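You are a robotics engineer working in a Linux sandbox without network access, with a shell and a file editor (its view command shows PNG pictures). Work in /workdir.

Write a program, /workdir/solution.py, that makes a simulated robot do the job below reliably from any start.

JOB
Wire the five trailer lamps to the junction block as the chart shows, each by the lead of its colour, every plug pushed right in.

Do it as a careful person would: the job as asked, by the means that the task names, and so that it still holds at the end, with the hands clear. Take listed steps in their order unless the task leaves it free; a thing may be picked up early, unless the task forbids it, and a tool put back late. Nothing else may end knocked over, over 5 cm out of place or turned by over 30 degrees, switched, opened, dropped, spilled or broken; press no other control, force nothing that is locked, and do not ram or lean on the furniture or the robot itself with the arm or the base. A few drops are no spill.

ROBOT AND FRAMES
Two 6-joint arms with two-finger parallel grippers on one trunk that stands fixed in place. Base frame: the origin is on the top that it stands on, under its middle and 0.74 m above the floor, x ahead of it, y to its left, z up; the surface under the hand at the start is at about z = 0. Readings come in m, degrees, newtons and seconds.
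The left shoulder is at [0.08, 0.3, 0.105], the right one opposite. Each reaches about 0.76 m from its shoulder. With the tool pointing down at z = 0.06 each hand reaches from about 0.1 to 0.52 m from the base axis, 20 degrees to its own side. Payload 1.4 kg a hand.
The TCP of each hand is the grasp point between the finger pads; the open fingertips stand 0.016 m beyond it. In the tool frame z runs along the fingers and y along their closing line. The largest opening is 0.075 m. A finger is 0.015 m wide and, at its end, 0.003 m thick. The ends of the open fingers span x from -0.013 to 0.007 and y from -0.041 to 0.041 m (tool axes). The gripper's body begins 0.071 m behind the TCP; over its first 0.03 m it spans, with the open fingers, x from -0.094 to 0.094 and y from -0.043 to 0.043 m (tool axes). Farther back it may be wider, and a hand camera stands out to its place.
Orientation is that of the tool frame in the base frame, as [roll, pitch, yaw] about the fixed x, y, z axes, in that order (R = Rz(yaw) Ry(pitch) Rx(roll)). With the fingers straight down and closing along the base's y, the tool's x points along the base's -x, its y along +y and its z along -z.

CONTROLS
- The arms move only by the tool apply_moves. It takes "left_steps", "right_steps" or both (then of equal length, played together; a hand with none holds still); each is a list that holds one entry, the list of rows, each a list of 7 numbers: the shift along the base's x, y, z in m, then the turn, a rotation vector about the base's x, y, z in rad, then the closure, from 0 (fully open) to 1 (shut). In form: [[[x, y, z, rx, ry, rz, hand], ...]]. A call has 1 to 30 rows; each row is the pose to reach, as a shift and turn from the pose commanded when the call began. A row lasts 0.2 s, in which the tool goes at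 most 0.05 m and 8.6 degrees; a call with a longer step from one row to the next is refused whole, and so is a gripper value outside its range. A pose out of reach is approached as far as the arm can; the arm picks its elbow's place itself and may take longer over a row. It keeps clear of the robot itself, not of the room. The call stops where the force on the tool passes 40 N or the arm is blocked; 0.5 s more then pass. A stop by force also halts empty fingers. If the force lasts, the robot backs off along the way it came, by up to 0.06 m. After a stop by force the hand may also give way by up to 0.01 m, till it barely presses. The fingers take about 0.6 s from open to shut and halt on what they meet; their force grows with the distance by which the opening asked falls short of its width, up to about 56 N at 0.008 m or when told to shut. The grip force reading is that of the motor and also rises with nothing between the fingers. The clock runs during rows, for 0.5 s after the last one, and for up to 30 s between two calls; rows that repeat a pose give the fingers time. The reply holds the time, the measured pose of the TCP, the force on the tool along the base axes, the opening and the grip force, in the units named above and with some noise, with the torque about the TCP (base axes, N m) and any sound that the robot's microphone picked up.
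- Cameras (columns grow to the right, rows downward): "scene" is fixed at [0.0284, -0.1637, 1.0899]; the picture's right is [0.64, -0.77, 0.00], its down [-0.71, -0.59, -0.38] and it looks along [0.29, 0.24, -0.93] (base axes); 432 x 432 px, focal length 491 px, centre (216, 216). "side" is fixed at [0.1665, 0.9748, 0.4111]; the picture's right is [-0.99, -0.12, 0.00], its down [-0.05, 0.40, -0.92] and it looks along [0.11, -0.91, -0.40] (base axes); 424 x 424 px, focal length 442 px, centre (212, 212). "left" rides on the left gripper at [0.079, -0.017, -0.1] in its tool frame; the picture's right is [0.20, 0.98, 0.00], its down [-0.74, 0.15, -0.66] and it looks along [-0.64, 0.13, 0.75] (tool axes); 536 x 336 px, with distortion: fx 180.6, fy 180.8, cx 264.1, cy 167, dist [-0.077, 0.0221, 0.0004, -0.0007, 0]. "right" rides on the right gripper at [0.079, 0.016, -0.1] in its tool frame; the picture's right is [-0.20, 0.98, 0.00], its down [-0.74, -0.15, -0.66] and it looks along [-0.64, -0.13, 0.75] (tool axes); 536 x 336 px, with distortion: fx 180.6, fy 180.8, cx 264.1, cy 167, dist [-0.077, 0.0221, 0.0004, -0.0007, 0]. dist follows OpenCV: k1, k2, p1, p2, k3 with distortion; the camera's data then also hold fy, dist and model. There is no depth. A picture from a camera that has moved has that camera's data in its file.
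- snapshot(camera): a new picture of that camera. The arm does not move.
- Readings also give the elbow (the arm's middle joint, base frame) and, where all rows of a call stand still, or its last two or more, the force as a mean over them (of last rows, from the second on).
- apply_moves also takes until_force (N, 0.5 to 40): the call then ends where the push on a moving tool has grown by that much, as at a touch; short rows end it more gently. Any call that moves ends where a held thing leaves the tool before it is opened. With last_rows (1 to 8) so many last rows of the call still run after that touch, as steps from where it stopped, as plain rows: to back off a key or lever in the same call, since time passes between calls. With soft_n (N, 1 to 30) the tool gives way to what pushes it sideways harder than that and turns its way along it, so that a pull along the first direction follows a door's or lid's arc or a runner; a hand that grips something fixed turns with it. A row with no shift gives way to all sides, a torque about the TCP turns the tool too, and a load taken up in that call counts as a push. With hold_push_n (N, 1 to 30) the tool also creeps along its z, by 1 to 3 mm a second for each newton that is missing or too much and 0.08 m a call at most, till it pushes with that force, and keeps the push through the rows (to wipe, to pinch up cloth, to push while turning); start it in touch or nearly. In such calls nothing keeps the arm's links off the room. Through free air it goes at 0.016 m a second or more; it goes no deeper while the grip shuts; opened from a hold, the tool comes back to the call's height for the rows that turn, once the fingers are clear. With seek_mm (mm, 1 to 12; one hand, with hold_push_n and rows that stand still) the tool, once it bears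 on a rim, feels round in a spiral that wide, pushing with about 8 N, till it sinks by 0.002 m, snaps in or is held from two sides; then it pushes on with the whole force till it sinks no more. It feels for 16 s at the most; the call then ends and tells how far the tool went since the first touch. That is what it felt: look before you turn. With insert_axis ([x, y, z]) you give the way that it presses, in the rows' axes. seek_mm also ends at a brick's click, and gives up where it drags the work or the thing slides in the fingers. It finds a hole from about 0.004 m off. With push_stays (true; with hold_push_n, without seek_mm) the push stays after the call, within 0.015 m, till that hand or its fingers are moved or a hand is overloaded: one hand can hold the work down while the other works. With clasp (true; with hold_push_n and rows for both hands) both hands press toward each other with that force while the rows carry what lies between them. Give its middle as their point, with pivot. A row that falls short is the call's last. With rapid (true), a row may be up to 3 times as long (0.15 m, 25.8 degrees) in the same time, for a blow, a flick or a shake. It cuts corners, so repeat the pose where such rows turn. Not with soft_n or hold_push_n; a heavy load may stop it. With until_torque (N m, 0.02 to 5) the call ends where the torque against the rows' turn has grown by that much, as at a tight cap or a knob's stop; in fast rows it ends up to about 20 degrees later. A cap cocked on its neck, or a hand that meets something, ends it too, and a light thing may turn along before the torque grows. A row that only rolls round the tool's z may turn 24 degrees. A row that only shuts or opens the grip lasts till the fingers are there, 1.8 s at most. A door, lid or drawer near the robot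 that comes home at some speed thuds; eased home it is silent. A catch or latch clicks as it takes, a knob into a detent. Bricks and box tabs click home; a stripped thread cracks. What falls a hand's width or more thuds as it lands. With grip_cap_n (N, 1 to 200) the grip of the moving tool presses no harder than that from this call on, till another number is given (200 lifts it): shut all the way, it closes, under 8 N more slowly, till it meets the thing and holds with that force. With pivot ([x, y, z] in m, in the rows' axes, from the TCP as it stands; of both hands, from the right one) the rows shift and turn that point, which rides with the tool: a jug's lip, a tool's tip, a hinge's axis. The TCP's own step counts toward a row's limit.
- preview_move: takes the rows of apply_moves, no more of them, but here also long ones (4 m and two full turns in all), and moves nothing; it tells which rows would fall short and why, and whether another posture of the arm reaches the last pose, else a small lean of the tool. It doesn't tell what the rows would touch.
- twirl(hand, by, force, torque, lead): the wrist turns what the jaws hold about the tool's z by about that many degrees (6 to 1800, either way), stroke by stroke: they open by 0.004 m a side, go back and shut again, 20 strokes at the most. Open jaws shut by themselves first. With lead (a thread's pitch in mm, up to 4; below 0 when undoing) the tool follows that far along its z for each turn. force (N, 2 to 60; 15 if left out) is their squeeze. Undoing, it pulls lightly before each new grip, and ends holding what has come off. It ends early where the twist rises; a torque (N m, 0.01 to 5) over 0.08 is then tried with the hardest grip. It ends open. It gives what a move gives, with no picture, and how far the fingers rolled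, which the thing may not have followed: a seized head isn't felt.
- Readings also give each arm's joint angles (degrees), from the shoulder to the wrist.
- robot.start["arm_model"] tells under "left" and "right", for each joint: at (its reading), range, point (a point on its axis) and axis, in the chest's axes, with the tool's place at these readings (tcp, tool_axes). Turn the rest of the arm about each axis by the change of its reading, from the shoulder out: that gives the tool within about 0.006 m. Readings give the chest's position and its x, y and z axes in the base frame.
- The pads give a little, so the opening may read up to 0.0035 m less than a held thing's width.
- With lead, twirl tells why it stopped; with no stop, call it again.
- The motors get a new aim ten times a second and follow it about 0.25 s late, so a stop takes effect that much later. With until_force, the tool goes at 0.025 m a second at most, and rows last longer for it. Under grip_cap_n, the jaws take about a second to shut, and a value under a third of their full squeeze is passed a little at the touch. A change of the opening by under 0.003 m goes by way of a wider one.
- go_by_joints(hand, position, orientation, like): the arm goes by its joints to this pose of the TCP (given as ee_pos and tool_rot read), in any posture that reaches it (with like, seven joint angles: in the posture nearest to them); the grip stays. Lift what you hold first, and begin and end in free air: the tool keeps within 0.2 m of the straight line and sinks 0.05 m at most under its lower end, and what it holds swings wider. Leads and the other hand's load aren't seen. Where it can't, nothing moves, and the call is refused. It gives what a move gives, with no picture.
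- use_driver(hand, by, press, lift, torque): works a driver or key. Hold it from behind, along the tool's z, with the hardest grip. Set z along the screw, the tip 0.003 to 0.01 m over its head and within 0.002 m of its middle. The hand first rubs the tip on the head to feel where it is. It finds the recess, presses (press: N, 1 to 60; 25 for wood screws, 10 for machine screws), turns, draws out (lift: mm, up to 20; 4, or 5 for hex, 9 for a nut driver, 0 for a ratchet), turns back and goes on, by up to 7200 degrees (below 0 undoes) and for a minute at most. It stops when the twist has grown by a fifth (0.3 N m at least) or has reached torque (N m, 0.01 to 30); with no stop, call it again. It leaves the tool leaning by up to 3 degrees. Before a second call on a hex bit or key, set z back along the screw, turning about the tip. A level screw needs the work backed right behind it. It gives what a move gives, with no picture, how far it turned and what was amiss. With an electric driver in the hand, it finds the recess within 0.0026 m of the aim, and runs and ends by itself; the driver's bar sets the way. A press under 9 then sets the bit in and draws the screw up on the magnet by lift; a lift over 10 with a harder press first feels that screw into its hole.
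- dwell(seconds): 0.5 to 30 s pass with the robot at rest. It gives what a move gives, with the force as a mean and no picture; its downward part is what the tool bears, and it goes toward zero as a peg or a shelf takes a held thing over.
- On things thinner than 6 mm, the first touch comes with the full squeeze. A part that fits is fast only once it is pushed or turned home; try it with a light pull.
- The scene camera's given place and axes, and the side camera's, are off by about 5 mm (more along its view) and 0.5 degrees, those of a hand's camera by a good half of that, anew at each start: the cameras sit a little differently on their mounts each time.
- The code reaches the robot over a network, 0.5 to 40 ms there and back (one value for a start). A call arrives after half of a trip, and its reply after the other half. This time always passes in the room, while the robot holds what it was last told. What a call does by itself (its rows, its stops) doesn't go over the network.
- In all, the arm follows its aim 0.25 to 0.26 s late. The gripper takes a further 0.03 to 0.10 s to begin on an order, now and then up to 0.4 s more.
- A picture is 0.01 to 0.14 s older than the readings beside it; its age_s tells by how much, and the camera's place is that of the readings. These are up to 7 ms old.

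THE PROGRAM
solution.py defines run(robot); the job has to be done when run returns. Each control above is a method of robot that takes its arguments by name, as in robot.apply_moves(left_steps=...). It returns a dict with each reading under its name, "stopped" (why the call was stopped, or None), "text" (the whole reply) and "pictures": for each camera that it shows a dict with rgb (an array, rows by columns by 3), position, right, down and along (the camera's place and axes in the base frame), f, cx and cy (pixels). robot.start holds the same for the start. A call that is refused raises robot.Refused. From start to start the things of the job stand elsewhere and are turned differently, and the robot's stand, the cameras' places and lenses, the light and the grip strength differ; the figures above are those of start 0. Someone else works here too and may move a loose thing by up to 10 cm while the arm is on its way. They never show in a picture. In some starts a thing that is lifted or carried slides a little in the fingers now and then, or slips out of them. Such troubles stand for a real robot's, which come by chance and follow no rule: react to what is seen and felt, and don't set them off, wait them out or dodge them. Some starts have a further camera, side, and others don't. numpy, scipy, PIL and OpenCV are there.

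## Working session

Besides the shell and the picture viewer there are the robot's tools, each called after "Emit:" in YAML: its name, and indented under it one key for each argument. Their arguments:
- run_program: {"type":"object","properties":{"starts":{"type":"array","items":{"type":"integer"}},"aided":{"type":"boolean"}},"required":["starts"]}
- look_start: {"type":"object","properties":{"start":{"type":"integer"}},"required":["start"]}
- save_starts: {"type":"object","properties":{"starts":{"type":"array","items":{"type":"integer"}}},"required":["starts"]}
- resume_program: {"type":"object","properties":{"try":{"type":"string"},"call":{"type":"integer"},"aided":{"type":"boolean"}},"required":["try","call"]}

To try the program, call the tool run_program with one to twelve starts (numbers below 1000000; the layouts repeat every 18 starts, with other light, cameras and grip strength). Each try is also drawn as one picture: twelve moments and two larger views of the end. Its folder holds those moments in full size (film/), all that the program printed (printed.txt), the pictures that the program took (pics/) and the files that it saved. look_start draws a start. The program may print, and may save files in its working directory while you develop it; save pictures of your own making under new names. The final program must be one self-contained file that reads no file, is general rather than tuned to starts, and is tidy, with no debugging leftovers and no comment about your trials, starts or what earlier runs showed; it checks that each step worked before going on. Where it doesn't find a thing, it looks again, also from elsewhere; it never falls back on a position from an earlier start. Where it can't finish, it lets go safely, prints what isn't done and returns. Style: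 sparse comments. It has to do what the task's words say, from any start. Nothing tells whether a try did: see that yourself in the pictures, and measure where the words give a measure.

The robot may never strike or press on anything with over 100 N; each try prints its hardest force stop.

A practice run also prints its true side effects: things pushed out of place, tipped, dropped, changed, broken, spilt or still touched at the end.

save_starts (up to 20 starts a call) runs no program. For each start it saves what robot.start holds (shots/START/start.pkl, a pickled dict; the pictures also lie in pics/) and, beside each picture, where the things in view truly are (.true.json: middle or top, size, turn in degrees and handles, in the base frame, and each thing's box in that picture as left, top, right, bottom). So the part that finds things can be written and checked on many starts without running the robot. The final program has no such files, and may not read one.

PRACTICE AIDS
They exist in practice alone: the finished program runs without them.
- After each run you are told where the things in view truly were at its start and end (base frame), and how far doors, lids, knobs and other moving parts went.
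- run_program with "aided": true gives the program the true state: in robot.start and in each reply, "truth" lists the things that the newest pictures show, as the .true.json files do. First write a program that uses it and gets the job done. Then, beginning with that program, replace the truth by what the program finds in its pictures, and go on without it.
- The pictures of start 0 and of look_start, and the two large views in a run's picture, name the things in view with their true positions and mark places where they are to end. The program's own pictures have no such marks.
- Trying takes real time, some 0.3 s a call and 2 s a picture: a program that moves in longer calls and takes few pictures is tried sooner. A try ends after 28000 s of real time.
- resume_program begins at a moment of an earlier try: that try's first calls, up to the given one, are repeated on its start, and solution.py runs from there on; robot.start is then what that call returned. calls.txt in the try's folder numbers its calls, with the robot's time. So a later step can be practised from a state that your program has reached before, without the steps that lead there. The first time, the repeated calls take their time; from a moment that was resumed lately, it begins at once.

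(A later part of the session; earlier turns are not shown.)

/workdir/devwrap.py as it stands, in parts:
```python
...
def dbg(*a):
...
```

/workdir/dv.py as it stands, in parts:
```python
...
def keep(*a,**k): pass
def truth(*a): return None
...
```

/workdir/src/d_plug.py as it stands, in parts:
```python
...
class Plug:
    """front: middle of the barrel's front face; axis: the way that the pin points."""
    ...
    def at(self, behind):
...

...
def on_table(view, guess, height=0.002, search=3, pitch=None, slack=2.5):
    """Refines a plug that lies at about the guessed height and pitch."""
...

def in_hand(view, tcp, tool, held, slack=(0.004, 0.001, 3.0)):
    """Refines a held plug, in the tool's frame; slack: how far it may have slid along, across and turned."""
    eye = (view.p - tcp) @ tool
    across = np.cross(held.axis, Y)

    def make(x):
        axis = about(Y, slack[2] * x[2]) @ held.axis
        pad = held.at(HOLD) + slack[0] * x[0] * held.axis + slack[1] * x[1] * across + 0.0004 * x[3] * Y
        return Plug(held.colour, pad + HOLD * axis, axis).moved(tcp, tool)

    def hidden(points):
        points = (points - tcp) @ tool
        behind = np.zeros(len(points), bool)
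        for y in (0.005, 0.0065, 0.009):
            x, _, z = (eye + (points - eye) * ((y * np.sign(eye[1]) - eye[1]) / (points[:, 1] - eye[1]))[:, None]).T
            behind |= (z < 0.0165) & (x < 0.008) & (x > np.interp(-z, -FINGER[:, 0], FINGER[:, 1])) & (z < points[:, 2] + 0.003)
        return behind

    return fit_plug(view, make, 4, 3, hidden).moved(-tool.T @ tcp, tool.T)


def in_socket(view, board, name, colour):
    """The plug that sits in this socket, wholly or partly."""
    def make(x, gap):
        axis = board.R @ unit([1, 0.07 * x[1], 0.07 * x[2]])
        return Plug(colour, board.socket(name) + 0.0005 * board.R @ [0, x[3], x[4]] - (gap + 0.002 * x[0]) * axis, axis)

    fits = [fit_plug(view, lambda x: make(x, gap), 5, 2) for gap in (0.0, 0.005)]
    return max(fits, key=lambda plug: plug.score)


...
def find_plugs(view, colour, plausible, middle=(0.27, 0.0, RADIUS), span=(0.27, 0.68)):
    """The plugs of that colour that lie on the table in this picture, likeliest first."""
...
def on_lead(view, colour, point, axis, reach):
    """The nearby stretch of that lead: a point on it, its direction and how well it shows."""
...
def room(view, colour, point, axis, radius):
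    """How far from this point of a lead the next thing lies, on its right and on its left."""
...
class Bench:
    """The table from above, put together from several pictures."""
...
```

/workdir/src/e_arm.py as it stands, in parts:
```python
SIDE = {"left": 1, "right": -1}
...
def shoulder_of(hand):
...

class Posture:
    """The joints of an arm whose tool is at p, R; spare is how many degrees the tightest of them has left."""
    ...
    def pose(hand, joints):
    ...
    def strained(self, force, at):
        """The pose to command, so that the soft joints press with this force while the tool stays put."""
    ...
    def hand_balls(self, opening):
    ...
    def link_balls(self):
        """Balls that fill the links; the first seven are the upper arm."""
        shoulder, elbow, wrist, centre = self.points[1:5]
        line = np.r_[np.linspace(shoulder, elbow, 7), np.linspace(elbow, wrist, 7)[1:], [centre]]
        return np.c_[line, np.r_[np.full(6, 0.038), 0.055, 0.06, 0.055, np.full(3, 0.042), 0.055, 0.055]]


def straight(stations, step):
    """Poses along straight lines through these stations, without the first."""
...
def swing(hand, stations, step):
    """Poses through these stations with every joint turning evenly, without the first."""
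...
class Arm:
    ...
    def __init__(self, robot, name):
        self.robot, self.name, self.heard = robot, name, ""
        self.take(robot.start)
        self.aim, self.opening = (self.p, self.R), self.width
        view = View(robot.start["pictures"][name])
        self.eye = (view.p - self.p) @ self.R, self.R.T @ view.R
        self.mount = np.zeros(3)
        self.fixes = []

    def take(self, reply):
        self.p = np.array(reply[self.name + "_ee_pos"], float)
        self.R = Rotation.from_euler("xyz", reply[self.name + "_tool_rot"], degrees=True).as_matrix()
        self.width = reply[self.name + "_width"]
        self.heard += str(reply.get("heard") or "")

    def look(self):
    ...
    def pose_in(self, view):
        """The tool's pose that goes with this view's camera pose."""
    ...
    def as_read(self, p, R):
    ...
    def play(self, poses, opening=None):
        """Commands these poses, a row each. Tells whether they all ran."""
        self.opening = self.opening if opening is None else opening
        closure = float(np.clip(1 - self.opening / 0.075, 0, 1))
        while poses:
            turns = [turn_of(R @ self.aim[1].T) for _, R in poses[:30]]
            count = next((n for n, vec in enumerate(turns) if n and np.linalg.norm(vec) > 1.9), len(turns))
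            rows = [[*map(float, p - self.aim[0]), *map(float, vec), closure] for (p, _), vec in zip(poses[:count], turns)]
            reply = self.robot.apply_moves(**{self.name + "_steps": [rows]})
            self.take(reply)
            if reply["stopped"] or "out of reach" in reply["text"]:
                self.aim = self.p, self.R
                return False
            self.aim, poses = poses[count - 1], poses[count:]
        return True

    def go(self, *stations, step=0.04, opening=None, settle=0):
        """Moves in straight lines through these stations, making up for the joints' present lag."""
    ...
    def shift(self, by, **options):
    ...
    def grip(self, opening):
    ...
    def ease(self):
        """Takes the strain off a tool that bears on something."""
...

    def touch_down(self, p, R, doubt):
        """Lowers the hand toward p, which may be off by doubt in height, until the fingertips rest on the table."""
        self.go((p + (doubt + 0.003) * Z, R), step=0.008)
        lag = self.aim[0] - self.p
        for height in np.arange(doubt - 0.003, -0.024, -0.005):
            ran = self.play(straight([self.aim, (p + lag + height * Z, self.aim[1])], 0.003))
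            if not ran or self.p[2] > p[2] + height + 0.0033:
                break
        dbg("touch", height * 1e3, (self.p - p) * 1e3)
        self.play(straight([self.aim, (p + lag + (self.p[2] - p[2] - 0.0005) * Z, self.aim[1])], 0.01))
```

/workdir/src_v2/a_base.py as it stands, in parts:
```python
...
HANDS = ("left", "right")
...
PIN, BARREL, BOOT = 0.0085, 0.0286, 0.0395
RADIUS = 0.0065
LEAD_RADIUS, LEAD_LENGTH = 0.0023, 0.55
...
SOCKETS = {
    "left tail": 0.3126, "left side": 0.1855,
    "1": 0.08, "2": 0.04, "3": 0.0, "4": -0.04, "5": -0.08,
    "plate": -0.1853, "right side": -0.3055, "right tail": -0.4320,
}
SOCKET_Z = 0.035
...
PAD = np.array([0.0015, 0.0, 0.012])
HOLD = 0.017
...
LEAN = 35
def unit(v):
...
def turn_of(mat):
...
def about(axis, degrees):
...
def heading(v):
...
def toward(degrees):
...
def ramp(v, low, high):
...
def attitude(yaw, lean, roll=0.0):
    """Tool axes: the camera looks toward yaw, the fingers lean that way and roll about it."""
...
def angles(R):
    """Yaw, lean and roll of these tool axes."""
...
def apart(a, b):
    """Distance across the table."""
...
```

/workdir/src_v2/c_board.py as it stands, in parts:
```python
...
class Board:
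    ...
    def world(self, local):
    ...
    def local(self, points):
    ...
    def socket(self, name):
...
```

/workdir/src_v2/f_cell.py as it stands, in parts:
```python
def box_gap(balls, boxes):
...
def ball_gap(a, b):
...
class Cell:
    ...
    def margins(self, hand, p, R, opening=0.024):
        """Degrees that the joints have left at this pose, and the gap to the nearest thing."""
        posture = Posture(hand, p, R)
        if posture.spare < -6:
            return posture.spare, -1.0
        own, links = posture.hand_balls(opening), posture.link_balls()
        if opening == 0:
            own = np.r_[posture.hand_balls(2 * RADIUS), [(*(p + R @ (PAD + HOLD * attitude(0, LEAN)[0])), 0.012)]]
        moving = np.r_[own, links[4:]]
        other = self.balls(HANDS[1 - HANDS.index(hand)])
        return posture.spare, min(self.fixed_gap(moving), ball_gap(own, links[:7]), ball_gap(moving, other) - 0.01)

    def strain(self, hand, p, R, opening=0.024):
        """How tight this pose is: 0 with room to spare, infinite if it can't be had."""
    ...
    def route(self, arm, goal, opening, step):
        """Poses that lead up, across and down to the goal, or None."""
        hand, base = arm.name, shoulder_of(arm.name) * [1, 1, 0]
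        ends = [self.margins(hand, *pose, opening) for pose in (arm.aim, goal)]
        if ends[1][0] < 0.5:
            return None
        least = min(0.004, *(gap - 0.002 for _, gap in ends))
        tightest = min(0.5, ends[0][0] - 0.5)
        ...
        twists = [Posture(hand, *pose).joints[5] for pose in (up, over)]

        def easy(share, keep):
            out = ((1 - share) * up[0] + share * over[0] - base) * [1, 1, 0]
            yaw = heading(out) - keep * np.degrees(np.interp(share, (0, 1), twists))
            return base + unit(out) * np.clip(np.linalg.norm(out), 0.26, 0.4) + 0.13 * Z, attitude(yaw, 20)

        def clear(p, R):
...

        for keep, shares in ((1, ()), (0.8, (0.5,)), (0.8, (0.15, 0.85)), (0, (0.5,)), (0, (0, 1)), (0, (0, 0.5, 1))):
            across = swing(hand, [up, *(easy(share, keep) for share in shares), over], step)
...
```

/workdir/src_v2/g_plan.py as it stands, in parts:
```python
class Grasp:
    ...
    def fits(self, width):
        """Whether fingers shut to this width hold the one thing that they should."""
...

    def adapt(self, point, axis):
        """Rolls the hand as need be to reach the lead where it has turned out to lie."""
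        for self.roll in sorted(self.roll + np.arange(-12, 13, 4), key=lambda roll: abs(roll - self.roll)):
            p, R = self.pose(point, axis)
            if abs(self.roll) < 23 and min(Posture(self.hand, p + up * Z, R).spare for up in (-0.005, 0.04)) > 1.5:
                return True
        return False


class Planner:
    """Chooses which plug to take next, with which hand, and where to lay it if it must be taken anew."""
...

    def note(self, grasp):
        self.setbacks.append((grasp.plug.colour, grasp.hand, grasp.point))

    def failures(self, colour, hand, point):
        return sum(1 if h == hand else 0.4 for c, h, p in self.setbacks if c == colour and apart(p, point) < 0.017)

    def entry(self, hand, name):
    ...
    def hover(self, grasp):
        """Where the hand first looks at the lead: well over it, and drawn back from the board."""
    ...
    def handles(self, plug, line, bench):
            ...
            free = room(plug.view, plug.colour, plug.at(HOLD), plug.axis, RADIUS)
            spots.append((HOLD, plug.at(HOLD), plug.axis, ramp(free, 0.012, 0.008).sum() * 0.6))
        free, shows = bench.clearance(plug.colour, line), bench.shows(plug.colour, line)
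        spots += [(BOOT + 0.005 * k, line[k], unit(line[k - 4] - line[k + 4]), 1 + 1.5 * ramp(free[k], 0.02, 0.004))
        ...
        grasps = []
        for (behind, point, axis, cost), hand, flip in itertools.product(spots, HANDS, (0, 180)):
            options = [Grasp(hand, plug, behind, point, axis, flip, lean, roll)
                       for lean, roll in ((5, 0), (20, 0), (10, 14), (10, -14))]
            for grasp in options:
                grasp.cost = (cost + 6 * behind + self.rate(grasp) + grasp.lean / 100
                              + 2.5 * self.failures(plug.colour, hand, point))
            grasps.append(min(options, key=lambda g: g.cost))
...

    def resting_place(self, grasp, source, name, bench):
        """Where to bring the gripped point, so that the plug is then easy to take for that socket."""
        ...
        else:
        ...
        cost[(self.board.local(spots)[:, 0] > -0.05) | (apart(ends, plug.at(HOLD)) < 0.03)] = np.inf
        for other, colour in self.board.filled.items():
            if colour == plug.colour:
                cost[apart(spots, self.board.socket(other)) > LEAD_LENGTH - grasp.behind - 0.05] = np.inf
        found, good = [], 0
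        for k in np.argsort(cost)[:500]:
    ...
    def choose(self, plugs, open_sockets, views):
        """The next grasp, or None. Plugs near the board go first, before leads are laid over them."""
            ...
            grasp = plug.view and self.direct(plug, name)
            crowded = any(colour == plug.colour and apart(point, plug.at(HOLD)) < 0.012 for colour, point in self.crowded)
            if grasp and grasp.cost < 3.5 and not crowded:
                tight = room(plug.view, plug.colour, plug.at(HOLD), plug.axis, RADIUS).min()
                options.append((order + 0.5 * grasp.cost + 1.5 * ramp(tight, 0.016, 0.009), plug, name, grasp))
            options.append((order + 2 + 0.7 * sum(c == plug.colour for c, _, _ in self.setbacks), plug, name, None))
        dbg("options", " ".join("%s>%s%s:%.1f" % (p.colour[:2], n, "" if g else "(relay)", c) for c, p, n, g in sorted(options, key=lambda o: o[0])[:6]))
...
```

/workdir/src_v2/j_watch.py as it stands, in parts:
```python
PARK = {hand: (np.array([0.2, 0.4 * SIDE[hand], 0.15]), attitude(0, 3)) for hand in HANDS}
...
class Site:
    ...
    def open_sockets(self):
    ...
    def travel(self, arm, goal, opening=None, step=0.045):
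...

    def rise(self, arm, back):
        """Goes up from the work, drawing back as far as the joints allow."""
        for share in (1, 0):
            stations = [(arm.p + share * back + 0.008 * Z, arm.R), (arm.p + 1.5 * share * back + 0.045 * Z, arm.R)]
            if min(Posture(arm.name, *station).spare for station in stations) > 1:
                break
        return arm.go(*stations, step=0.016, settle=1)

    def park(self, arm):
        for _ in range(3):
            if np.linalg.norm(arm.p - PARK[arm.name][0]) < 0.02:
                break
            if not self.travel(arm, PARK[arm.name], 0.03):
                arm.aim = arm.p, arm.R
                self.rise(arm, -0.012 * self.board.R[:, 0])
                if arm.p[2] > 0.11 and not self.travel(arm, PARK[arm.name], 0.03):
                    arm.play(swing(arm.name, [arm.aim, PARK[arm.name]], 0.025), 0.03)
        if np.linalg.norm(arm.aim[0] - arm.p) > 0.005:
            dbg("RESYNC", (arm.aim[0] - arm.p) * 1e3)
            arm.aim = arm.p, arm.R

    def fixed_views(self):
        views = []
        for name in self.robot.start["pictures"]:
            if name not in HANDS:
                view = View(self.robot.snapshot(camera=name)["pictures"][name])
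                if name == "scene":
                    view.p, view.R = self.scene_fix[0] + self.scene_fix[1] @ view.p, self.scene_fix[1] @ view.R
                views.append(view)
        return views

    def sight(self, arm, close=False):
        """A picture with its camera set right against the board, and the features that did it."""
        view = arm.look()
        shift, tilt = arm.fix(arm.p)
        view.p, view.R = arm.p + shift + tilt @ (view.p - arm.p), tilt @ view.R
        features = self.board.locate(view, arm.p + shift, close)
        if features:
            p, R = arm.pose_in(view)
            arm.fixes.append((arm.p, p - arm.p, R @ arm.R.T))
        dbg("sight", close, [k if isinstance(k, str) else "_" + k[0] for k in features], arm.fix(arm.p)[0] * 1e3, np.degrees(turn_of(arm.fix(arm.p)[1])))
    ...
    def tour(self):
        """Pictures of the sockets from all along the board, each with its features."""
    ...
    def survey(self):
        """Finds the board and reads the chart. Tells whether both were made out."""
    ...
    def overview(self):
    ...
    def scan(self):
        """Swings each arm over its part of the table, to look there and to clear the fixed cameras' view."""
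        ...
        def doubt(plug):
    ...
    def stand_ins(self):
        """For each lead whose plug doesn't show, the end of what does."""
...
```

```bash
cd /workdir; python3 - <<'EOF'
import re
def sub(f, a, b, n=1):
    s=open(f).read(); assert s.count(a)>=1, (f,a[:60]); open(f,'w').write(s.replace(a,b) if n==0 else s.replace(a,b,n))
# ---- arm
f='src/e_arm.py'
sub(f,'''        """Balls that fill the links; the first seven are the upper arm."""
        shoulder, elbow, wrist, centre = self.points[1:5]
        line = np.r_[np.linspace(shoulder, elbow, 7), np.linspace(elbow, wrist, 7)[1:], [centre]]
        return np.c_[line, np.r_[np.full(6, 0.038), 0.055, 0.06, 0.055, np.full(3, 0.042), 0.055, 0.055]]
''','''        """Balls that fill the links; the first nine are the shoulder and the upper arm."""
        shoulder, elbow, wrist, centre = self.points[1:5]
        cheeks = shoulder + np.outer((-0.016, 0.016), self.axes[1])
        line = np.r_[cheeks, np.linspace(shoulder, elbow, 7), np.linspace(elbow, wrist, 7)[1:], [centre]]
        return np.c_[line, np.r_[0.036, 0.036, np.full(6, 0.0415), 0.055, 0.06, 0.055, np.full(3, 0.042), 0.055, 0.055]]
''')
sub(f,'''        self.robot, self.name, self.heard = robot, name, ""
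''','''        self.robot, self.name, self.heard, self.popped = robot, name, "", False
''')
sub(f,'''        self.fixes = []

''','''        self.fixes = []
        # Where the far end of the held lead is plugged in, and how far from there the hand may go.
        self.tether = None

''')
sub(f,'''        self.width = reply[self.name + "_width"]
        self.heard += str(reply.get("heard") or "")
''','''        self.width, self.force = reply[self.name + "_width"], np.array(reply[self.name + "_ft_force"], float)
        sound = str(reply.get("heard") or "")
        self.heard += sound
        self.popped |= "pop" in sound
''')
sub(f,'''            reply = self.robot.apply_moves(**{self.name + "_steps": [rows]})
''','''            try:
                reply = self.robot.apply_moves(**{self.name + "_steps": [rows]})
            except self.robot.Refused:
                dbg("REFUSED")
                return False
''')
s=open(f).read(); i=s.index('    def touch_down(')
s=s[:i]+'''    def touch_down(self, p, R, doubt):
        """Lowers the hand toward p, which may be off by doubt in height, until the fingertips rest on the table."""
        self.go((p + (doubt + 0.003) * Z, R), step=0.008)
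        lag, free = self.aim[0] - self.p, min(self.force[2], 3)
        for height in np.arange(doubt - 0.002, -0.024, -0.004):
            ran = self.play(straight([self.aim, (p + lag + height * Z, self.aim[1])], 0.003))
            short = self.p[2] - p[2] - height
            if not ran or short > 0.0033 or short > 0.001 and self.force[2] > free + 7:
                break
        dbg("touch", height * 1e3, (self.p - p) * 1e3)
        if self.force[2] > 5:
            self.play([(self.aim[0] + min((self.force[2] - 3) / 4000, 0.005) * Z, self.aim[1])])

    def slide(self, poses, axis):
        """Steps through these poses until the tool is held up along axis."""
        lag, turned = self.aim[0] - self.p, self.aim[1] @ self.R.T
        for p, R in poses:
            before = self.p
            if not self.play(straight([self.aim, (p + lag, turned @ R)], 0.003)):
                break
            if (p - self.p) @ axis > 0.0035 and (self.p - before) @ axis < 0.0015:
                break

    def push(self, axis, at, shares):
        """Presses along axis through that point, with rising shares of the full force, until something snaps."""
        posture = Posture(self.name, self.p + 0.003 * axis + 0.0008 * Z, self.R)
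        # The arm counts as blocked once it trails its command by 0.1 m.
        full = min(22, 20 * 0.094 / np.linalg.norm(posture.strained(20 * axis, at)[0] - posture.p))
        reached = 0
        for force in full * np.array(shares):
            poses = [posture.strained(f * axis, at) for f in np.linspace(reached, force, 3 + int((force - reached) / 4))[1:]]
            ran, reached = self.play(poses + poses[-1:]), force
            dbg("push", force, "moved", (self.p - posture.p) * 1e3, np.degrees(turn_of(self.R @ posture.R.T)), self.heard)
            if not ran or "snap" in self.heard or -self.force @ axis > 29:
                break
        if ran:
            self.play([posture.strained(f * axis, at) for f in np.linspace(reached, 0, 6)[1:]])
        dbg("relaxed", (self.p - posture.p) * 1e3)
        self.ease()
'''
open(f,'w').write(s)
# ---- cell
f='src/f_cell.py'
sub(f,'''        moving = np.r_[own, links[4:]]
''','''        moving = np.r_[own, links[6:]]
''')
sub(f,'''ball_gap(own, links[:7]), ball_gap(moving, other) - 0.01)
''','''ball_gap(own, links[:9]), ball_gap(moving, other) - 0.01)

    def possible(self, hand, p, R, opening=0.024):
        """Whether the arm reaches this pose without meeting the robot's own body."""
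        posture = Posture(hand, p, R)
        own = posture.hand_balls(opening)
        return posture.spare > 1 and min(box_gap(own, self.STAND), ball_gap(own, posture.link_balls()[:9])) > 0
''')
sub(f,'''        if ends[1][0] < 0.5:
            return None
''','''        if not self.possible(hand, *goal, max(opening, 2 * RADIUS)):
            return None
''')
s=open(f).read(); i=s.index('        for keep, shares in')
s=s[:i]+'''        def overreach(poses):
            if arm.tether is None:
                return 0
            anchor, slack = arm.tether
            return max(apart(p, anchor) for p, _ in poses) - max(slack, apart(up[0], anchor), apart(over[0], anchor))

        ways = []
        for twist, shares in ((1, ()), (0.8, (0.5,)), (0.8, (0.15, 0.85)), (0, (0.5,)), (0, (0, 1)), (0, (0, 0.5, 1))):
            across = swing(hand, [up, *(easy(share, twist) for share in shares), over], step)
            if all(clear(*pose) for pose in across):
                ways.append(across)
                if overreach(across) < 0.01:
                    break
        if not ways:
            return None
        return straight([arm.aim, up], step) + min(ways, key=overreach) + straight([over, goal], 0.03)
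'''
s=s.replace('def easy(share, keep):','def easy(share, twist):').replace('heading(out) - keep * np.degrees','heading(out) - twist * np.degrees')
open(f,'w').write(s)
# ---- planner
f='src/g_plan.py'
sub(f,'''    def adapt(self, point, axis):
        """Rolls the hand as need be to reach the lead where it has turned out to lie."""
        for self.roll in sorted(self.roll + np.arange(-12, 13, 4), key=lambda roll: abs(roll - self.roll)):
            p, R = self.pose(point, axis)
            if abs(self.roll) < 23 and min(Posture(self.hand, p + up * Z, R).spare for up in (-0.005, 0.04)) > 1.5:
                return True
        return False
''','''    def adapt(self, cell, point, axis, lean):
        """Leans the hand as asked if it can, and rolls it as need be to reach the lead where it has turned out to lie."""
        rolls = sorted(self.roll + np.arange(-12, 13, 4), key=lambda roll: abs(roll - self.roll))
        for self.lean, self.roll in itertools.product((lean, self.lean), rolls):
            p, R = self.pose(point, axis)
            if abs(self.roll) < 23 and all(cell.possible(self.hand, p + up * Z, R) for up in (-0.004, 0.036)):
                return True
        return False
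''')
sub(f,'''    def note(self, grasp):
        self.setbacks.append((grasp.plug.colour, grasp.hand, grasp.point))

    def failures(self, colour, hand, point):
        return sum(1 if h == hand else 0.4 for c, h, p in self.setbacks if c == colour and apart(p, point) < 0.017)
''','''    def note(self, grasp, point=None, weight=1):
        self.setbacks.append((grasp.plug.colour, grasp.hand, grasp.point if point is None else point, weight))

    def failures(self, colour, hand, point):
        return sum(weight if h == hand else 0.4 for c, h, p, weight in self.setbacks if c == colour and apart(p, point) < 0.02)

    def hemmed_in(self, plug):
        return any(colour == plug.colour and apart(point, plug.at(HOLD)) < 0.02 for colour, point in self.crowded)

    def tether(self, grasp):
        """Where the lead's other plug is home, and how far from there the gripped point may go; or None."""
        for name, colour in self.board.filled.items():
            if colour == grasp.plug.colour:
                return self.board.socket(name), LEAD_LENGTH - grasp.behind - 0.055
        return None
''')
sub(f,'''ramp(free, 0.012, 0.008).sum() * 0.6))
''','''ramp(free, 0.012, 0.008).sum() * 0.6 + 1.5 * self.hemmed_in(plug)))
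''')
sub(f,'''        for (behind, point, axis, cost), hand, flip in itertools.product(spots, HANDS, (0, 180)):
''','''        for (behind, point, axis, cost), hand, flip in itertools.product(spots, HANDS, (0, 180)):
            # Near a plug that is home its lead hangs in the air, and a pull on it draws the plug out.
            for name, colour in self.board.filled.items():
                if behind > HOLD and apart(point, self.board.socket(name)) < 0.12:
                    cost += np.inf if colour == plug.colour else 0.7
''')
sub(f,'''        for other, colour in self.board.filled.items():
            if colour == plug.colour:
                cost[apart(spots, self.board.socket(other)) > LEAD_LENGTH - grasp.behind - 0.05] = np.inf
''','''        tether = self.tether(grasp)
        if tether:
            cost[apart(spots, tether[0]) > tether[1]] = np.inf
''')
sub(f,'''            crowded = any(colour == plug.colour and apart(point, plug.at(HOLD)) < 0.012 for colour, point in self.crowded)
            if grasp and grasp.cost < 3.5 and not crowded:
''','''            if grasp and grasp.cost < 3.5 and not self.hemmed_in(plug):
''')
sub(f,'''0.7 * sum(c == plug.colour for c, _, _ in self.setbacks)''','''0.5 * sum(c == plug.colour for c, *_ in self.setbacks)''')
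# ---- site
f='src/j_watch.py'
s=open(f).read(); i=s.index('    def rise('); j=s.index('    def fixed_views(')
s=s[:i]+'''    def rise(self, arm, back):
        """Goes up from the work: drawing back if the arm can, else straight up or outward."""
        top = arm.p[2] + 0.045

        def stations(way):
            return (arm.p + way + 0.008 * Z, arm.R), ((arm.p + 1.5 * way) * [1, 1, 0] + top * Z, arm.R)

        ways = [back, 0 * back]
        if self.board.local(arm.p)[0] < -0.07:
            ways.append(0.012 * unit((arm.p - shoulder_of(arm.name)) * [1, 1, 0]))
        ways.sort(key=lambda way: not all(self.cell.possible(arm.name, *station) for station in stations(way)))
        return any(arm.go(*stations(way), step=0.016, settle=1) for way in ways)

    def withdraw(self, arm):
        """Brings the arm to its parking place, by a detour if there is no clear way."""
        goal = PARK[arm.name]
        for _ in range(3):
            if np.linalg.norm(arm.p - goal[0]) < 0.02 or self.travel(arm, goal, 0.03):
                return
            dbg("DETOUR")
            self.rise(arm, -0.012 * self.board.R[:, 0])
            if arm.p[2] > 0.11:
                out = (arm.p - shoulder_of(arm.name)) * [1, 1, 0]
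                wide = arm.p + unit(out) * max(0.24 - np.linalg.norm(out), 0), arm.R
                if self.travel(arm, goal, 0.03) or arm.go(wide, step=0.025) and arm.play(swing(arm.name, [arm.aim, goal], 0.025), 0.03):
                    return

    def park(self, arm):
        """If a lead holds the parked hand back, it has caught on a finger: the hand returns to shed it."""
        came_from = arm.p, arm.R
        for shake in (25, -25, None):
            self.withdraw(arm)
            if shake is None or np.linalg.norm(arm.aim[0] - arm.p) < 0.012 or np.linalg.norm(arm.force) < 5:
                break
            dbg("HOOKED", (arm.aim[0] - arm.p) * 1e3, arm.force)
            if self.travel(arm, came_from, 0.06, 0.025):
                turned = arm.p + 0.03 * Z, about(Z, shake) @ arm.R
                if self.cell.strain(arm.name, *turned, 0.06) < np.inf:
                    arm.go(turned, came_from, step=0.02)
        arm.aim = arm.p, arm.R

'''+s[j:]
open(f,'w').write(s)
# ---- plug
f='src/d_plug.py'
sub(f,'''def in_hand(view, tcp, tool, held, slack=(0.004, 0.001, 3.0)):
    """Refines a held plug, in the tool's frame; slack: how far it may have slid along, across and turned."""
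''','''def follow(view, plug, height):
    """The same plug on the table in a later picture."""
    fit = on_table(view, plug, height, 6)
    return fit if fit.score > 0.55 else max(fit, on_table(view, plug, height, 13), key=lambda p: p.score)


def in_hand(view, tcp, tool, held, slack=(0.003, 0.002, 5.0)):
    """Refines a held plug, in the tool's frame; slack: how far it may have slid along, across and turned."""
''')
sub(f,'''def in_socket(''','''def as_held(view, tcp, tool, held):
    """The held plug as this picture shows it, even if it has slid or tipped; unchanged if it can't be made out."""
    best = in_hand(view, tcp, tool, held)
    if best.score < 0.55:
        for slide, tip in ((0.007, 0), (-0.007, 0), (0, 14), (0, -14), (0, 28), (0, -28)):
            axis = about(Y, tip) @ held.axis
            fit = in_hand(view, tcp, tool, Plug(held.colour, held.at(HOLD - slide) + HOLD * axis, axis))
            best = fit if fit.score > best.score + 0.06 else best
    return best if best.score > 0.45 else Plug(held.colour, held.front, held.axis, best.score)


def in_socket(''')
EOF
cat > src/k_job.py <<'EOF'


WIRING = {"yellow": ["1", "left tail"], "white": ["2", "plate"], "brown": ["3", "left side"], "green": ["4", "right tail"], "blue": ["5", "right side"]}
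# Offsets (left, up) tried in turn until the pin finds its socket; a pin that comes a little high slides in best.
SEARCH = ((0, 0.001), (0, 0.0035), (0, -0.0015), (0.0025, 0.001), (-0.0025, 0.001))
LADDER = (0.5, 0.64, 0.77, 0.89, 1.0)


def level_lean(held):
    """The lean of the fingers at which this held plug lies level."""
    return LEAN - held.moved(0, attitude(0, LEAN)).pitch


class Job(Site):
    """Takes the plugs one by one and pushes them home."""

    def __init__(self, robot):
        super().__init__(robot)
        self.planner, self.idle = None, 0

    def refind(self, view, grasp, point, axis, reach, plug):
        """The gripping point and direction as this close view shows them, and the plug; or None."""
        colour = grasp.plug.colour
        if not grasp.on_plug:
            point, axis, shown = on_lead(view, colour, point, axis, min(reach, 0.025))
            dbg("on lead", point * 1e3, heading(axis), float(shown))
            return (point, axis, None) if shown > 0.4 else None
        found = [plug for plug in find_plugs(view, colour, lambda spot, _: True, point, (reach, reach)) if plug.score > 0.35]
        for guess in found:
            if guess.axis @ axis > 0.6:
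                pitch = plug.pitch if plug else 0
                if grasp.socket and not plug:
                    free = on_table(view, guess, 0.01, pitch=0, slack=12)
                    pitch = free.pitch * (abs(free.pitch) > 6 and free.score > 0.6)
                plug = on_table(view, guess, 0.01, pitch=pitch)
                plug.view = view
                keep("plug", front=plug.front, axis=plug.axis, colour=colour)
                dbg("refind", plug.at(0.0155) * 1e3, heading(plug.axis), "pitch", plug.pitch, guess.score, plug.score, "true", truth(colour, plug.middle))
                return plug.at(HOLD), unit(plug.axis * [1, 1, 0]), plug
        self.plugs = [plug for plug in self.plugs if plug is not grasp.plug] + found[:1]
        self.phantoms += [] if found else [(colour, grasp.point)]
        return None

    def approach(self, arm, grasp):
        """Brings the open fingers over the lead, looking twice on the way. Gives the pose that grips it, and the plug."""
        if not self.travel(arm, self.planner.hover(grasp), 0.03):
            self.planner.note(grasp, weight=3)
            return None
        point, axis, plug = grasp.point, grasp.axis, None
        for reach, height in ((0.05, 0.034), (0.03, 0.018)):
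            view = arm.look()
            found = self.refind(view, grasp, point, axis, reach, plug)
            if found is None:
                dbg("LOST")
                return None
            point, axis, plug = found
            free = room(view, grasp.plug.colour, point, axis, grasp.radius)
            dbg("room", free * 1e3)
            if plug and (free.min() if grasp.socket else free.max() + self.planner.hemmed_in(plug)) < RADIUS + 0.0035:
                dbg("CROWDED")
                self.planner.crowded += [(plug.colour, grasp.point), (plug.colour, point)]
                return None
            pads = np.clip(free - 0.005, grasp.radius + 0.0015, grasp.radius + (0.005 if grasp.roll else 0.008))
            middle = point + (pads[1] - pads[0]) / 2 * np.cross(Z, axis)
            moved = apart(point, grasp.point) > 0.025 or axis @ grasp.axis < 0.9
            able = grasp.adapt(self.cell, middle, axis, np.clip(LEAN + plug.pitch, 20, 43) if grasp.socket else grasp.lean)
            p, R = grasp.pose(middle, axis, pads.sum())
            if (not able or moved and self.cell.margins(arm.name, p, R)[1] < -0.002
                    or not arm.go((p + height * Z, R), step=0.03, opening=pads.sum(), settle=1)):
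                dbg("UNREACHABLE", able)
                self.planner.note(grasp, point, 3)
                return None
        return p, R, plug

    def straddle(self, arm, grasp, p, R, plug):
        """Lowers the fingers on both sides of the plug, by eye where it shows well, else by touch. Gives the plug."""
        by_eye = not self.planner.failures(plug.colour, arm.name, grasp.point)
        for stage in range(4):
            fit = follow(arm.look(), plug, 0.002 if stage else 0.004)
            keep("plug", front=fit.front, axis=fit.axis, colour=fit.colour)
            if fit.score > 0.45:
                p, plug = p + fit.at(HOLD) - plug.at(HOLD), fit
            axis = unit(plug.axis * [1, 1, 0])
            along, up = (p - arm.p) @ axis, p[2] + 0.001 - arm.p[2]
            dbg("down", stage, "along", along * 1e3, "up", up * 1e3, "pitch", fit.pitch, fit.score, "true", truth(fit.colour, fit.middle))
            if stage and (not by_eye or arm.force[2] > 6):
                up = 0
            if stage == 3 or stage and abs(along) < 0.0025 and abs(up) < 0.0015:
                break
            goal = arm.p + np.clip(along, -0.012, 0.012) * axis + np.clip(up, -0.006, 0.006) * Z if stage else p + 0.001 * Z
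            by_eye = by_eye and (stage or fit.score > 0.55)
            if by_eye:
                arm.go((goal, R), step=0.007, settle=1)
            else:
                arm.touch_down(goal, R, 0.003)
        return plug

    def pick(self, arm, grasp):
        """Takes hold of the lead and lifts it. Gives the plug in the tool's frame, or None."""
        found = self.approach(arm, grasp)
        if found is None:
            return None
        p, R, plug = found
        if grasp.socket:
            plug = self.straddle(arm, grasp, p, R, plug)
        else:
            arm.touch_down(p, R, 0.004 if plug else 0.012)
        sink = (arm.opening / 2 - grasp.radius) * abs(np.sin(np.radians(grasp.roll)))
        arm.play([(arm.aim[0] - (sink + 0.001) * Z, arm.aim[1])] * 3, 0.0)
        self.plugs = [other for other in self.plugs if other.colour != grasp.plug.colour]
        if not grasp.fits(arm.width):
            dbg("BAD WIDTH", arm.width * 1e3)
            return self.let_go(arm)
        held, arm.tether = grasp.plug, self.planner.tether(grasp)
        if plug:
            held, level = plug.moved(-arm.R.T @ arm.p, arm.R.T), arm.R.T @ np.cross(Z, plug.axis)
            held = Plug(plug.colour, held.front - level * held.front[1] / level[1], held.axis - level * held.axis[1] / level[1])
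        self.rise(arm, -0.012 * grasp.axis)
        if not grasp.fits(arm.width):
            dbg("SLIPPED", arm.width * 1e3)
            return self.let_go(arm)
        return held

    def let_go(self, arm):
        arm.grip(max(arm.width + 0.011, 0.018))
        arm.tether = None
        self.rise(arm, -0.007 * toward(angles(arm.R)[0]))

    def lay_down(self, arm, grasp):
        """Brings the lead to its resting place, or back to where it lay, and sets it down."""
        for point, axis in ([grasp.rest] if grasp.rest else []) + [(grasp.point, grasp.axis)]:
            p, R = grasp.pose(point, axis, arm.width)
            trail = 0.0 if grasp.on_plug or self.cell.strain(arm.name, p + 0.045 * axis + 0.025 * Z, R) == np.inf else 0.045
            if arm.width > 0.001 and self.travel(arm, (p + trail * axis + 0.028 * Z, R), step=0.03):
                arm.touch_down(p, R, 0.012)
                break
        self.let_go(arm)

    def before(self, arm, name, held, roll, ahead, left=0.0, up=0.0):
        """The pose, as read, with the pin's tip so far into that socket.

        Outside the socket the tip keeps to the camera's line of sight, along which its place is least sure.
        """
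        pin, axis = held.at(-PIN), self.board.R[:, 0]
        mouth = self.board.world([0, SOCKETS[name] + left, SOCKET_Z + up])
        for lean in np.linspace(np.clip(level_lean(held), 26, 49), LEAN, 5):
            R = attitude(self.board.yaw, lean, roll)
            if Posture(arm.name, mouth - R @ pin, R).spare > 5:
                break
        ray = R @ ((pin - arm.eye[0]) * [1, 0, 1])
        return arm.as_read(mouth + ahead * (ray / (ray @ axis) if ahead < 0 else axis) - R @ pin, R)

    def check_hold(self, arm, held, close):
        """Sights the board and the held plug. Gives the plug, and where its tip is on the board if that showed."""
        view, features = self.sight(arm, close)
        held = as_held(view, *arm.pose_in(view), held)
        tip = self.board.local(held.moved(*arm.pose_in(view)).at(-PIN))
        keep("held", front=held.front, axis=held.axis, colour=held.colour, p=view.p, R=view.R, tool=arm.pose_in(view))
        dbg("hold", attitude(0, LEAN) @ (held.at(HOLD) - PAD) * 1e3, "lean", level_lean(held), held.score, "tip", (tip - [0, min(SOCKETS.values(), key=lambda y: abs(y - tip[1])), SOCKET_Z]) * 1e3, "true", truth(held.colour, arm.p))
        return held, tip if features else None

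    def insert(self, arm, grasp, held):
        """Carries the held plug to its socket and pushes it home. Tells whether it snapped, and how it is held."""
        name, axis = grasp.socket, self.board.R[:, 0]
        inward = np.sign(0.3 * SIDE[arm.name] - self.board.socket(name)[1])
        dbg("held", attitude(0, LEAN) @ (held.at(HOLD) - PAD) * 1e3, "lean", level_lean(held))
        for ahead, aside, up in ((-0.032, 0.0 if name.isdigit() else 0.036, 0.002), (-0.02, 0.02, 0.01),
                                 (-0.02, 0.024, 0.028), (-0.02, -0.024, 0.028)):
            if not grasp.fits(arm.width):
                return False, held
            if self.travel(arm, self.before(arm, name, held, grasp.entry, ahead, aside * inward, up), step=0.03) and grasp.fits(arm.width):
                held, tip = self.check_hold(arm, held, False)
                if tip is not None:
                    break
        else:
            return False, held
        for offset in SEARCH:
            for n, ahead in enumerate((-0.017, -0.009, -0.008, -0.007)):
                arm.go(self.before(arm, name, held, grasp.entry, ahead, *offset), step=0.012, settle=1)
                if not grasp.fits(arm.width):
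                    return False, held
                held, tip = self.check_hold(arm, held, True)
                miss = arm.p - self.before(arm, name, held, grasp.entry, ahead if tip is None else min(tip[0], -0.001), *offset)[0]
                dbg("aim", miss * 1e3)
                if n and np.linalg.norm(miss) < 0.0013:
                    break
            arm.heard = ""
            first = ahead if tip is None else np.clip(tip[0], -0.012, -0.004)
            arm.slide([self.before(arm, name, held, grasp.entry, ahead, offset[0], offset[1] * ramp(ahead, 0.008, 0.003))
                       for ahead in np.arange(first + 0.004, 0.02, 0.004)], axis)
            depth = (arm.p - self.before(arm, name, held, grasp.entry, 0)[0]) @ axis
            dbg("contact", depth * 1e3, arm.heard)
            if depth > -0.004:
                arm.push(axis, arm.p + arm.R @ held.front, LADDER)
            if "snap" in arm.heard:
                return True, held
            dbg("MISS", offset, "true", truth(held.colour, arm.p))
            arm.shift(-0.01 * axis, step=0.005)
        return False, held

    def press_home(self, arm, name):
        """Takes a plug that is in its socket by the barrel again, and pushes it. Tells whether that was done."""
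        colour, roll, along = self.board.filled[name], self.planner.entries[arm.name, name][1], attitude(0, LEAN)[0]
        held, axis = Plug(colour, PAD + (HOLD + 0.002) * along, along), self.board.R[:, 0]
        if not any(self.travel(arm, self.before(arm, name, held, roll, 0.0, left, 0.045), 0.026) and self.sight(arm)[1]
                   for left in (0.0, 0.025, -0.025)):
            return False
        arm.go(self.before(arm, name, held, roll, 0.004, 0.0, 0.022), step=0.012, settle=1)
        gap = self.gap([self.sight(arm, close=True)[0]], name, colour)
        dbg("PRESS", name, gap)
        if gap is not None and gap > 0.012:
            del self.board.filled[name]
            return False
        gap = 0.002 if gap is None else gap
        arm.go(self.before(arm, name, held, roll, PIN - max(gap, 0)), step=0.008, settle=1)
        arm.heard = ""
        arm.grip(0.0)
        gripped = 0.0108 < arm.width < 0.014
        if gripped:
            arm.push(axis, arm.p + arm.R @ held.front, LADDER[2:] if gap > 0.002 else [0.85])
        self.let_go(arm)
        dbg("pressed", gripped, "true", truth(colour, arm.p))
        return gripped

    def press_all(self):
        """Pushes every plug once more, since pulls on the leads draw them out a little. Gives those in doubt."""
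        left = list(SOCKETS)
        for choice in (min, min, max):
            for hand, arm in self.arms.items():
                for name in left[::-SIDE[hand]]:
                    costs = {other: self.planner.entries[other, name][0] for other in HANDS}
                    if name in self.board.filled and costs[hand] < np.inf and hand == choice(costs, key=costs.get):
                        if self.press_home(arm, name):
                            left.remove(name)
                self.park(arm)
            if len(self.board.filled) < len(SOCKETS):
                break
        return left

    def carry_out(self, grasp):
        arm, colour, name = self.arms[grasp.hand], grasp.plug.colour, grasp.socket
        dbg("GRASP", colour, grasp.hand, "behind", grasp.behind, grasp.point * 1e3, heading(grasp.axis), "flip", grasp.flip, "lean", grasp.lean, "roll", grasp.roll, "->", grasp.socket or (grasp.rest[0] * 1e3, heading(grasp.rest[1])), "entry", grasp.entry, "cost", float(grasp.cost))
        held = self.pick(arm, grasp)
        self.idle += 1
        if held and not name:
            self.lay_down(arm, grasp)
        elif held:
            snapped, held = self.insert(arm, grasp, held)
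            if not snapped and grasp.fits(arm.width):
                dbg("NOT IN")
                self.planner.misses.append((arm.name, name))
                grasp.lean = np.clip(level_lean(held), 20, 45)
                found = self.planner.resting_place(grasp, grasp.plug.at(0.2), name, Bench(self.views, self.board))
                grasp.rest = found and found[:2]
                self.lay_down(arm, grasp)
            else:
                self.let_go(arm)
                view, features = self.sight(arm, close=True)
                keep("seat", colour=colour, p=view.p, R=view.R, name=name)
                gap = self.gap([view] if features else [], name, colour)
                dbg("HOME" if snapped else "DROPPED", name, colour, gap, "true", truth(colour, arm.p))
                if gap != np.inf and (snapped or gap is not None):
                    self.board.filled[name], self.phantoms, self.idle = colour, [], 0
        if self.idle:
            self.planner.note(grasp)
        self.park(arm)

    def review(self):
        """Looks at every socket, notes which hold their plugs and pushes home what stands far out."""
        for arm in self.arms.values():
            arm.popped = False
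        views = [view for view, _ in self.tour()]
        for colour, names in self.wiring.items():
            for name in names:
                gap = self.gap(views, name, colour)
                dbg("REVIEW", name, gap)
                if gap == np.inf:
                    self.board.filled.pop(name, None)
                elif gap is not None:
                    self.board.filled[name] = colour
                    if gap > 0.0045:
                        arm = self.arms[min(HANDS, key=lambda hand: self.planner.entries[hand, name])]
                        self.press_home(arm, name)
                        self.park(arm)

    def next_grasp(self):
        self.overview()
        grasp = self.planner.choose(self.plugs, self.open_sockets(), self.views)
        if grasp is None or self.idle % 5 == 4:
            dbg("SCAN")
            self.scan()
            grasp = self.planner.choose(self.plugs + self.stand_ins(), self.open_sockets(), self.views)
        return grasp

    def disturbed(self):
        """Whether a plug was heard to come out since the sockets were last looked at."""
        return any(arm.popped for arm in self.arms.values())

    def work(self):
        """Does the job. Gives what is left undone."""
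        if not self.survey():
            return "the board or the chart could not be made out, so nothing is wired"
        self.planner, stuck = Planner(self.cell), 0
        for _ in range(70):
            if self.disturbed():
                self.review()
            if len(self.board.filled) == len(SOCKETS):
                doubtful = self.press_all()
                if len(self.board.filled) == len(SOCKETS) and not self.disturbed():
                    return doubtful and "could not press on the plugs in " + ", ".join(doubtful)
                continue
            grasp = self.next_grasp()
            if grasp:
                self.carry_out(grasp)
            elif stuck < 4:
                stuck += 1
                self.review()
            else:
                break
        missing = [f"{colour} to {name}" for colour, names in self.open_sockets().items() for name in names]
        return ", ".join(missing) or "a plug may not be right in"


def run(robot):
    job = Job(robot)
    left = job.work()
    keep("board", origin=job.board.origin, yaw=job.board.yaw, labels=job.board.labels)
    print(f"Not done: {left}." if left else "All ten plugs are in.")
EOF
python3 mk.py
```

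```text
1944 lines
```

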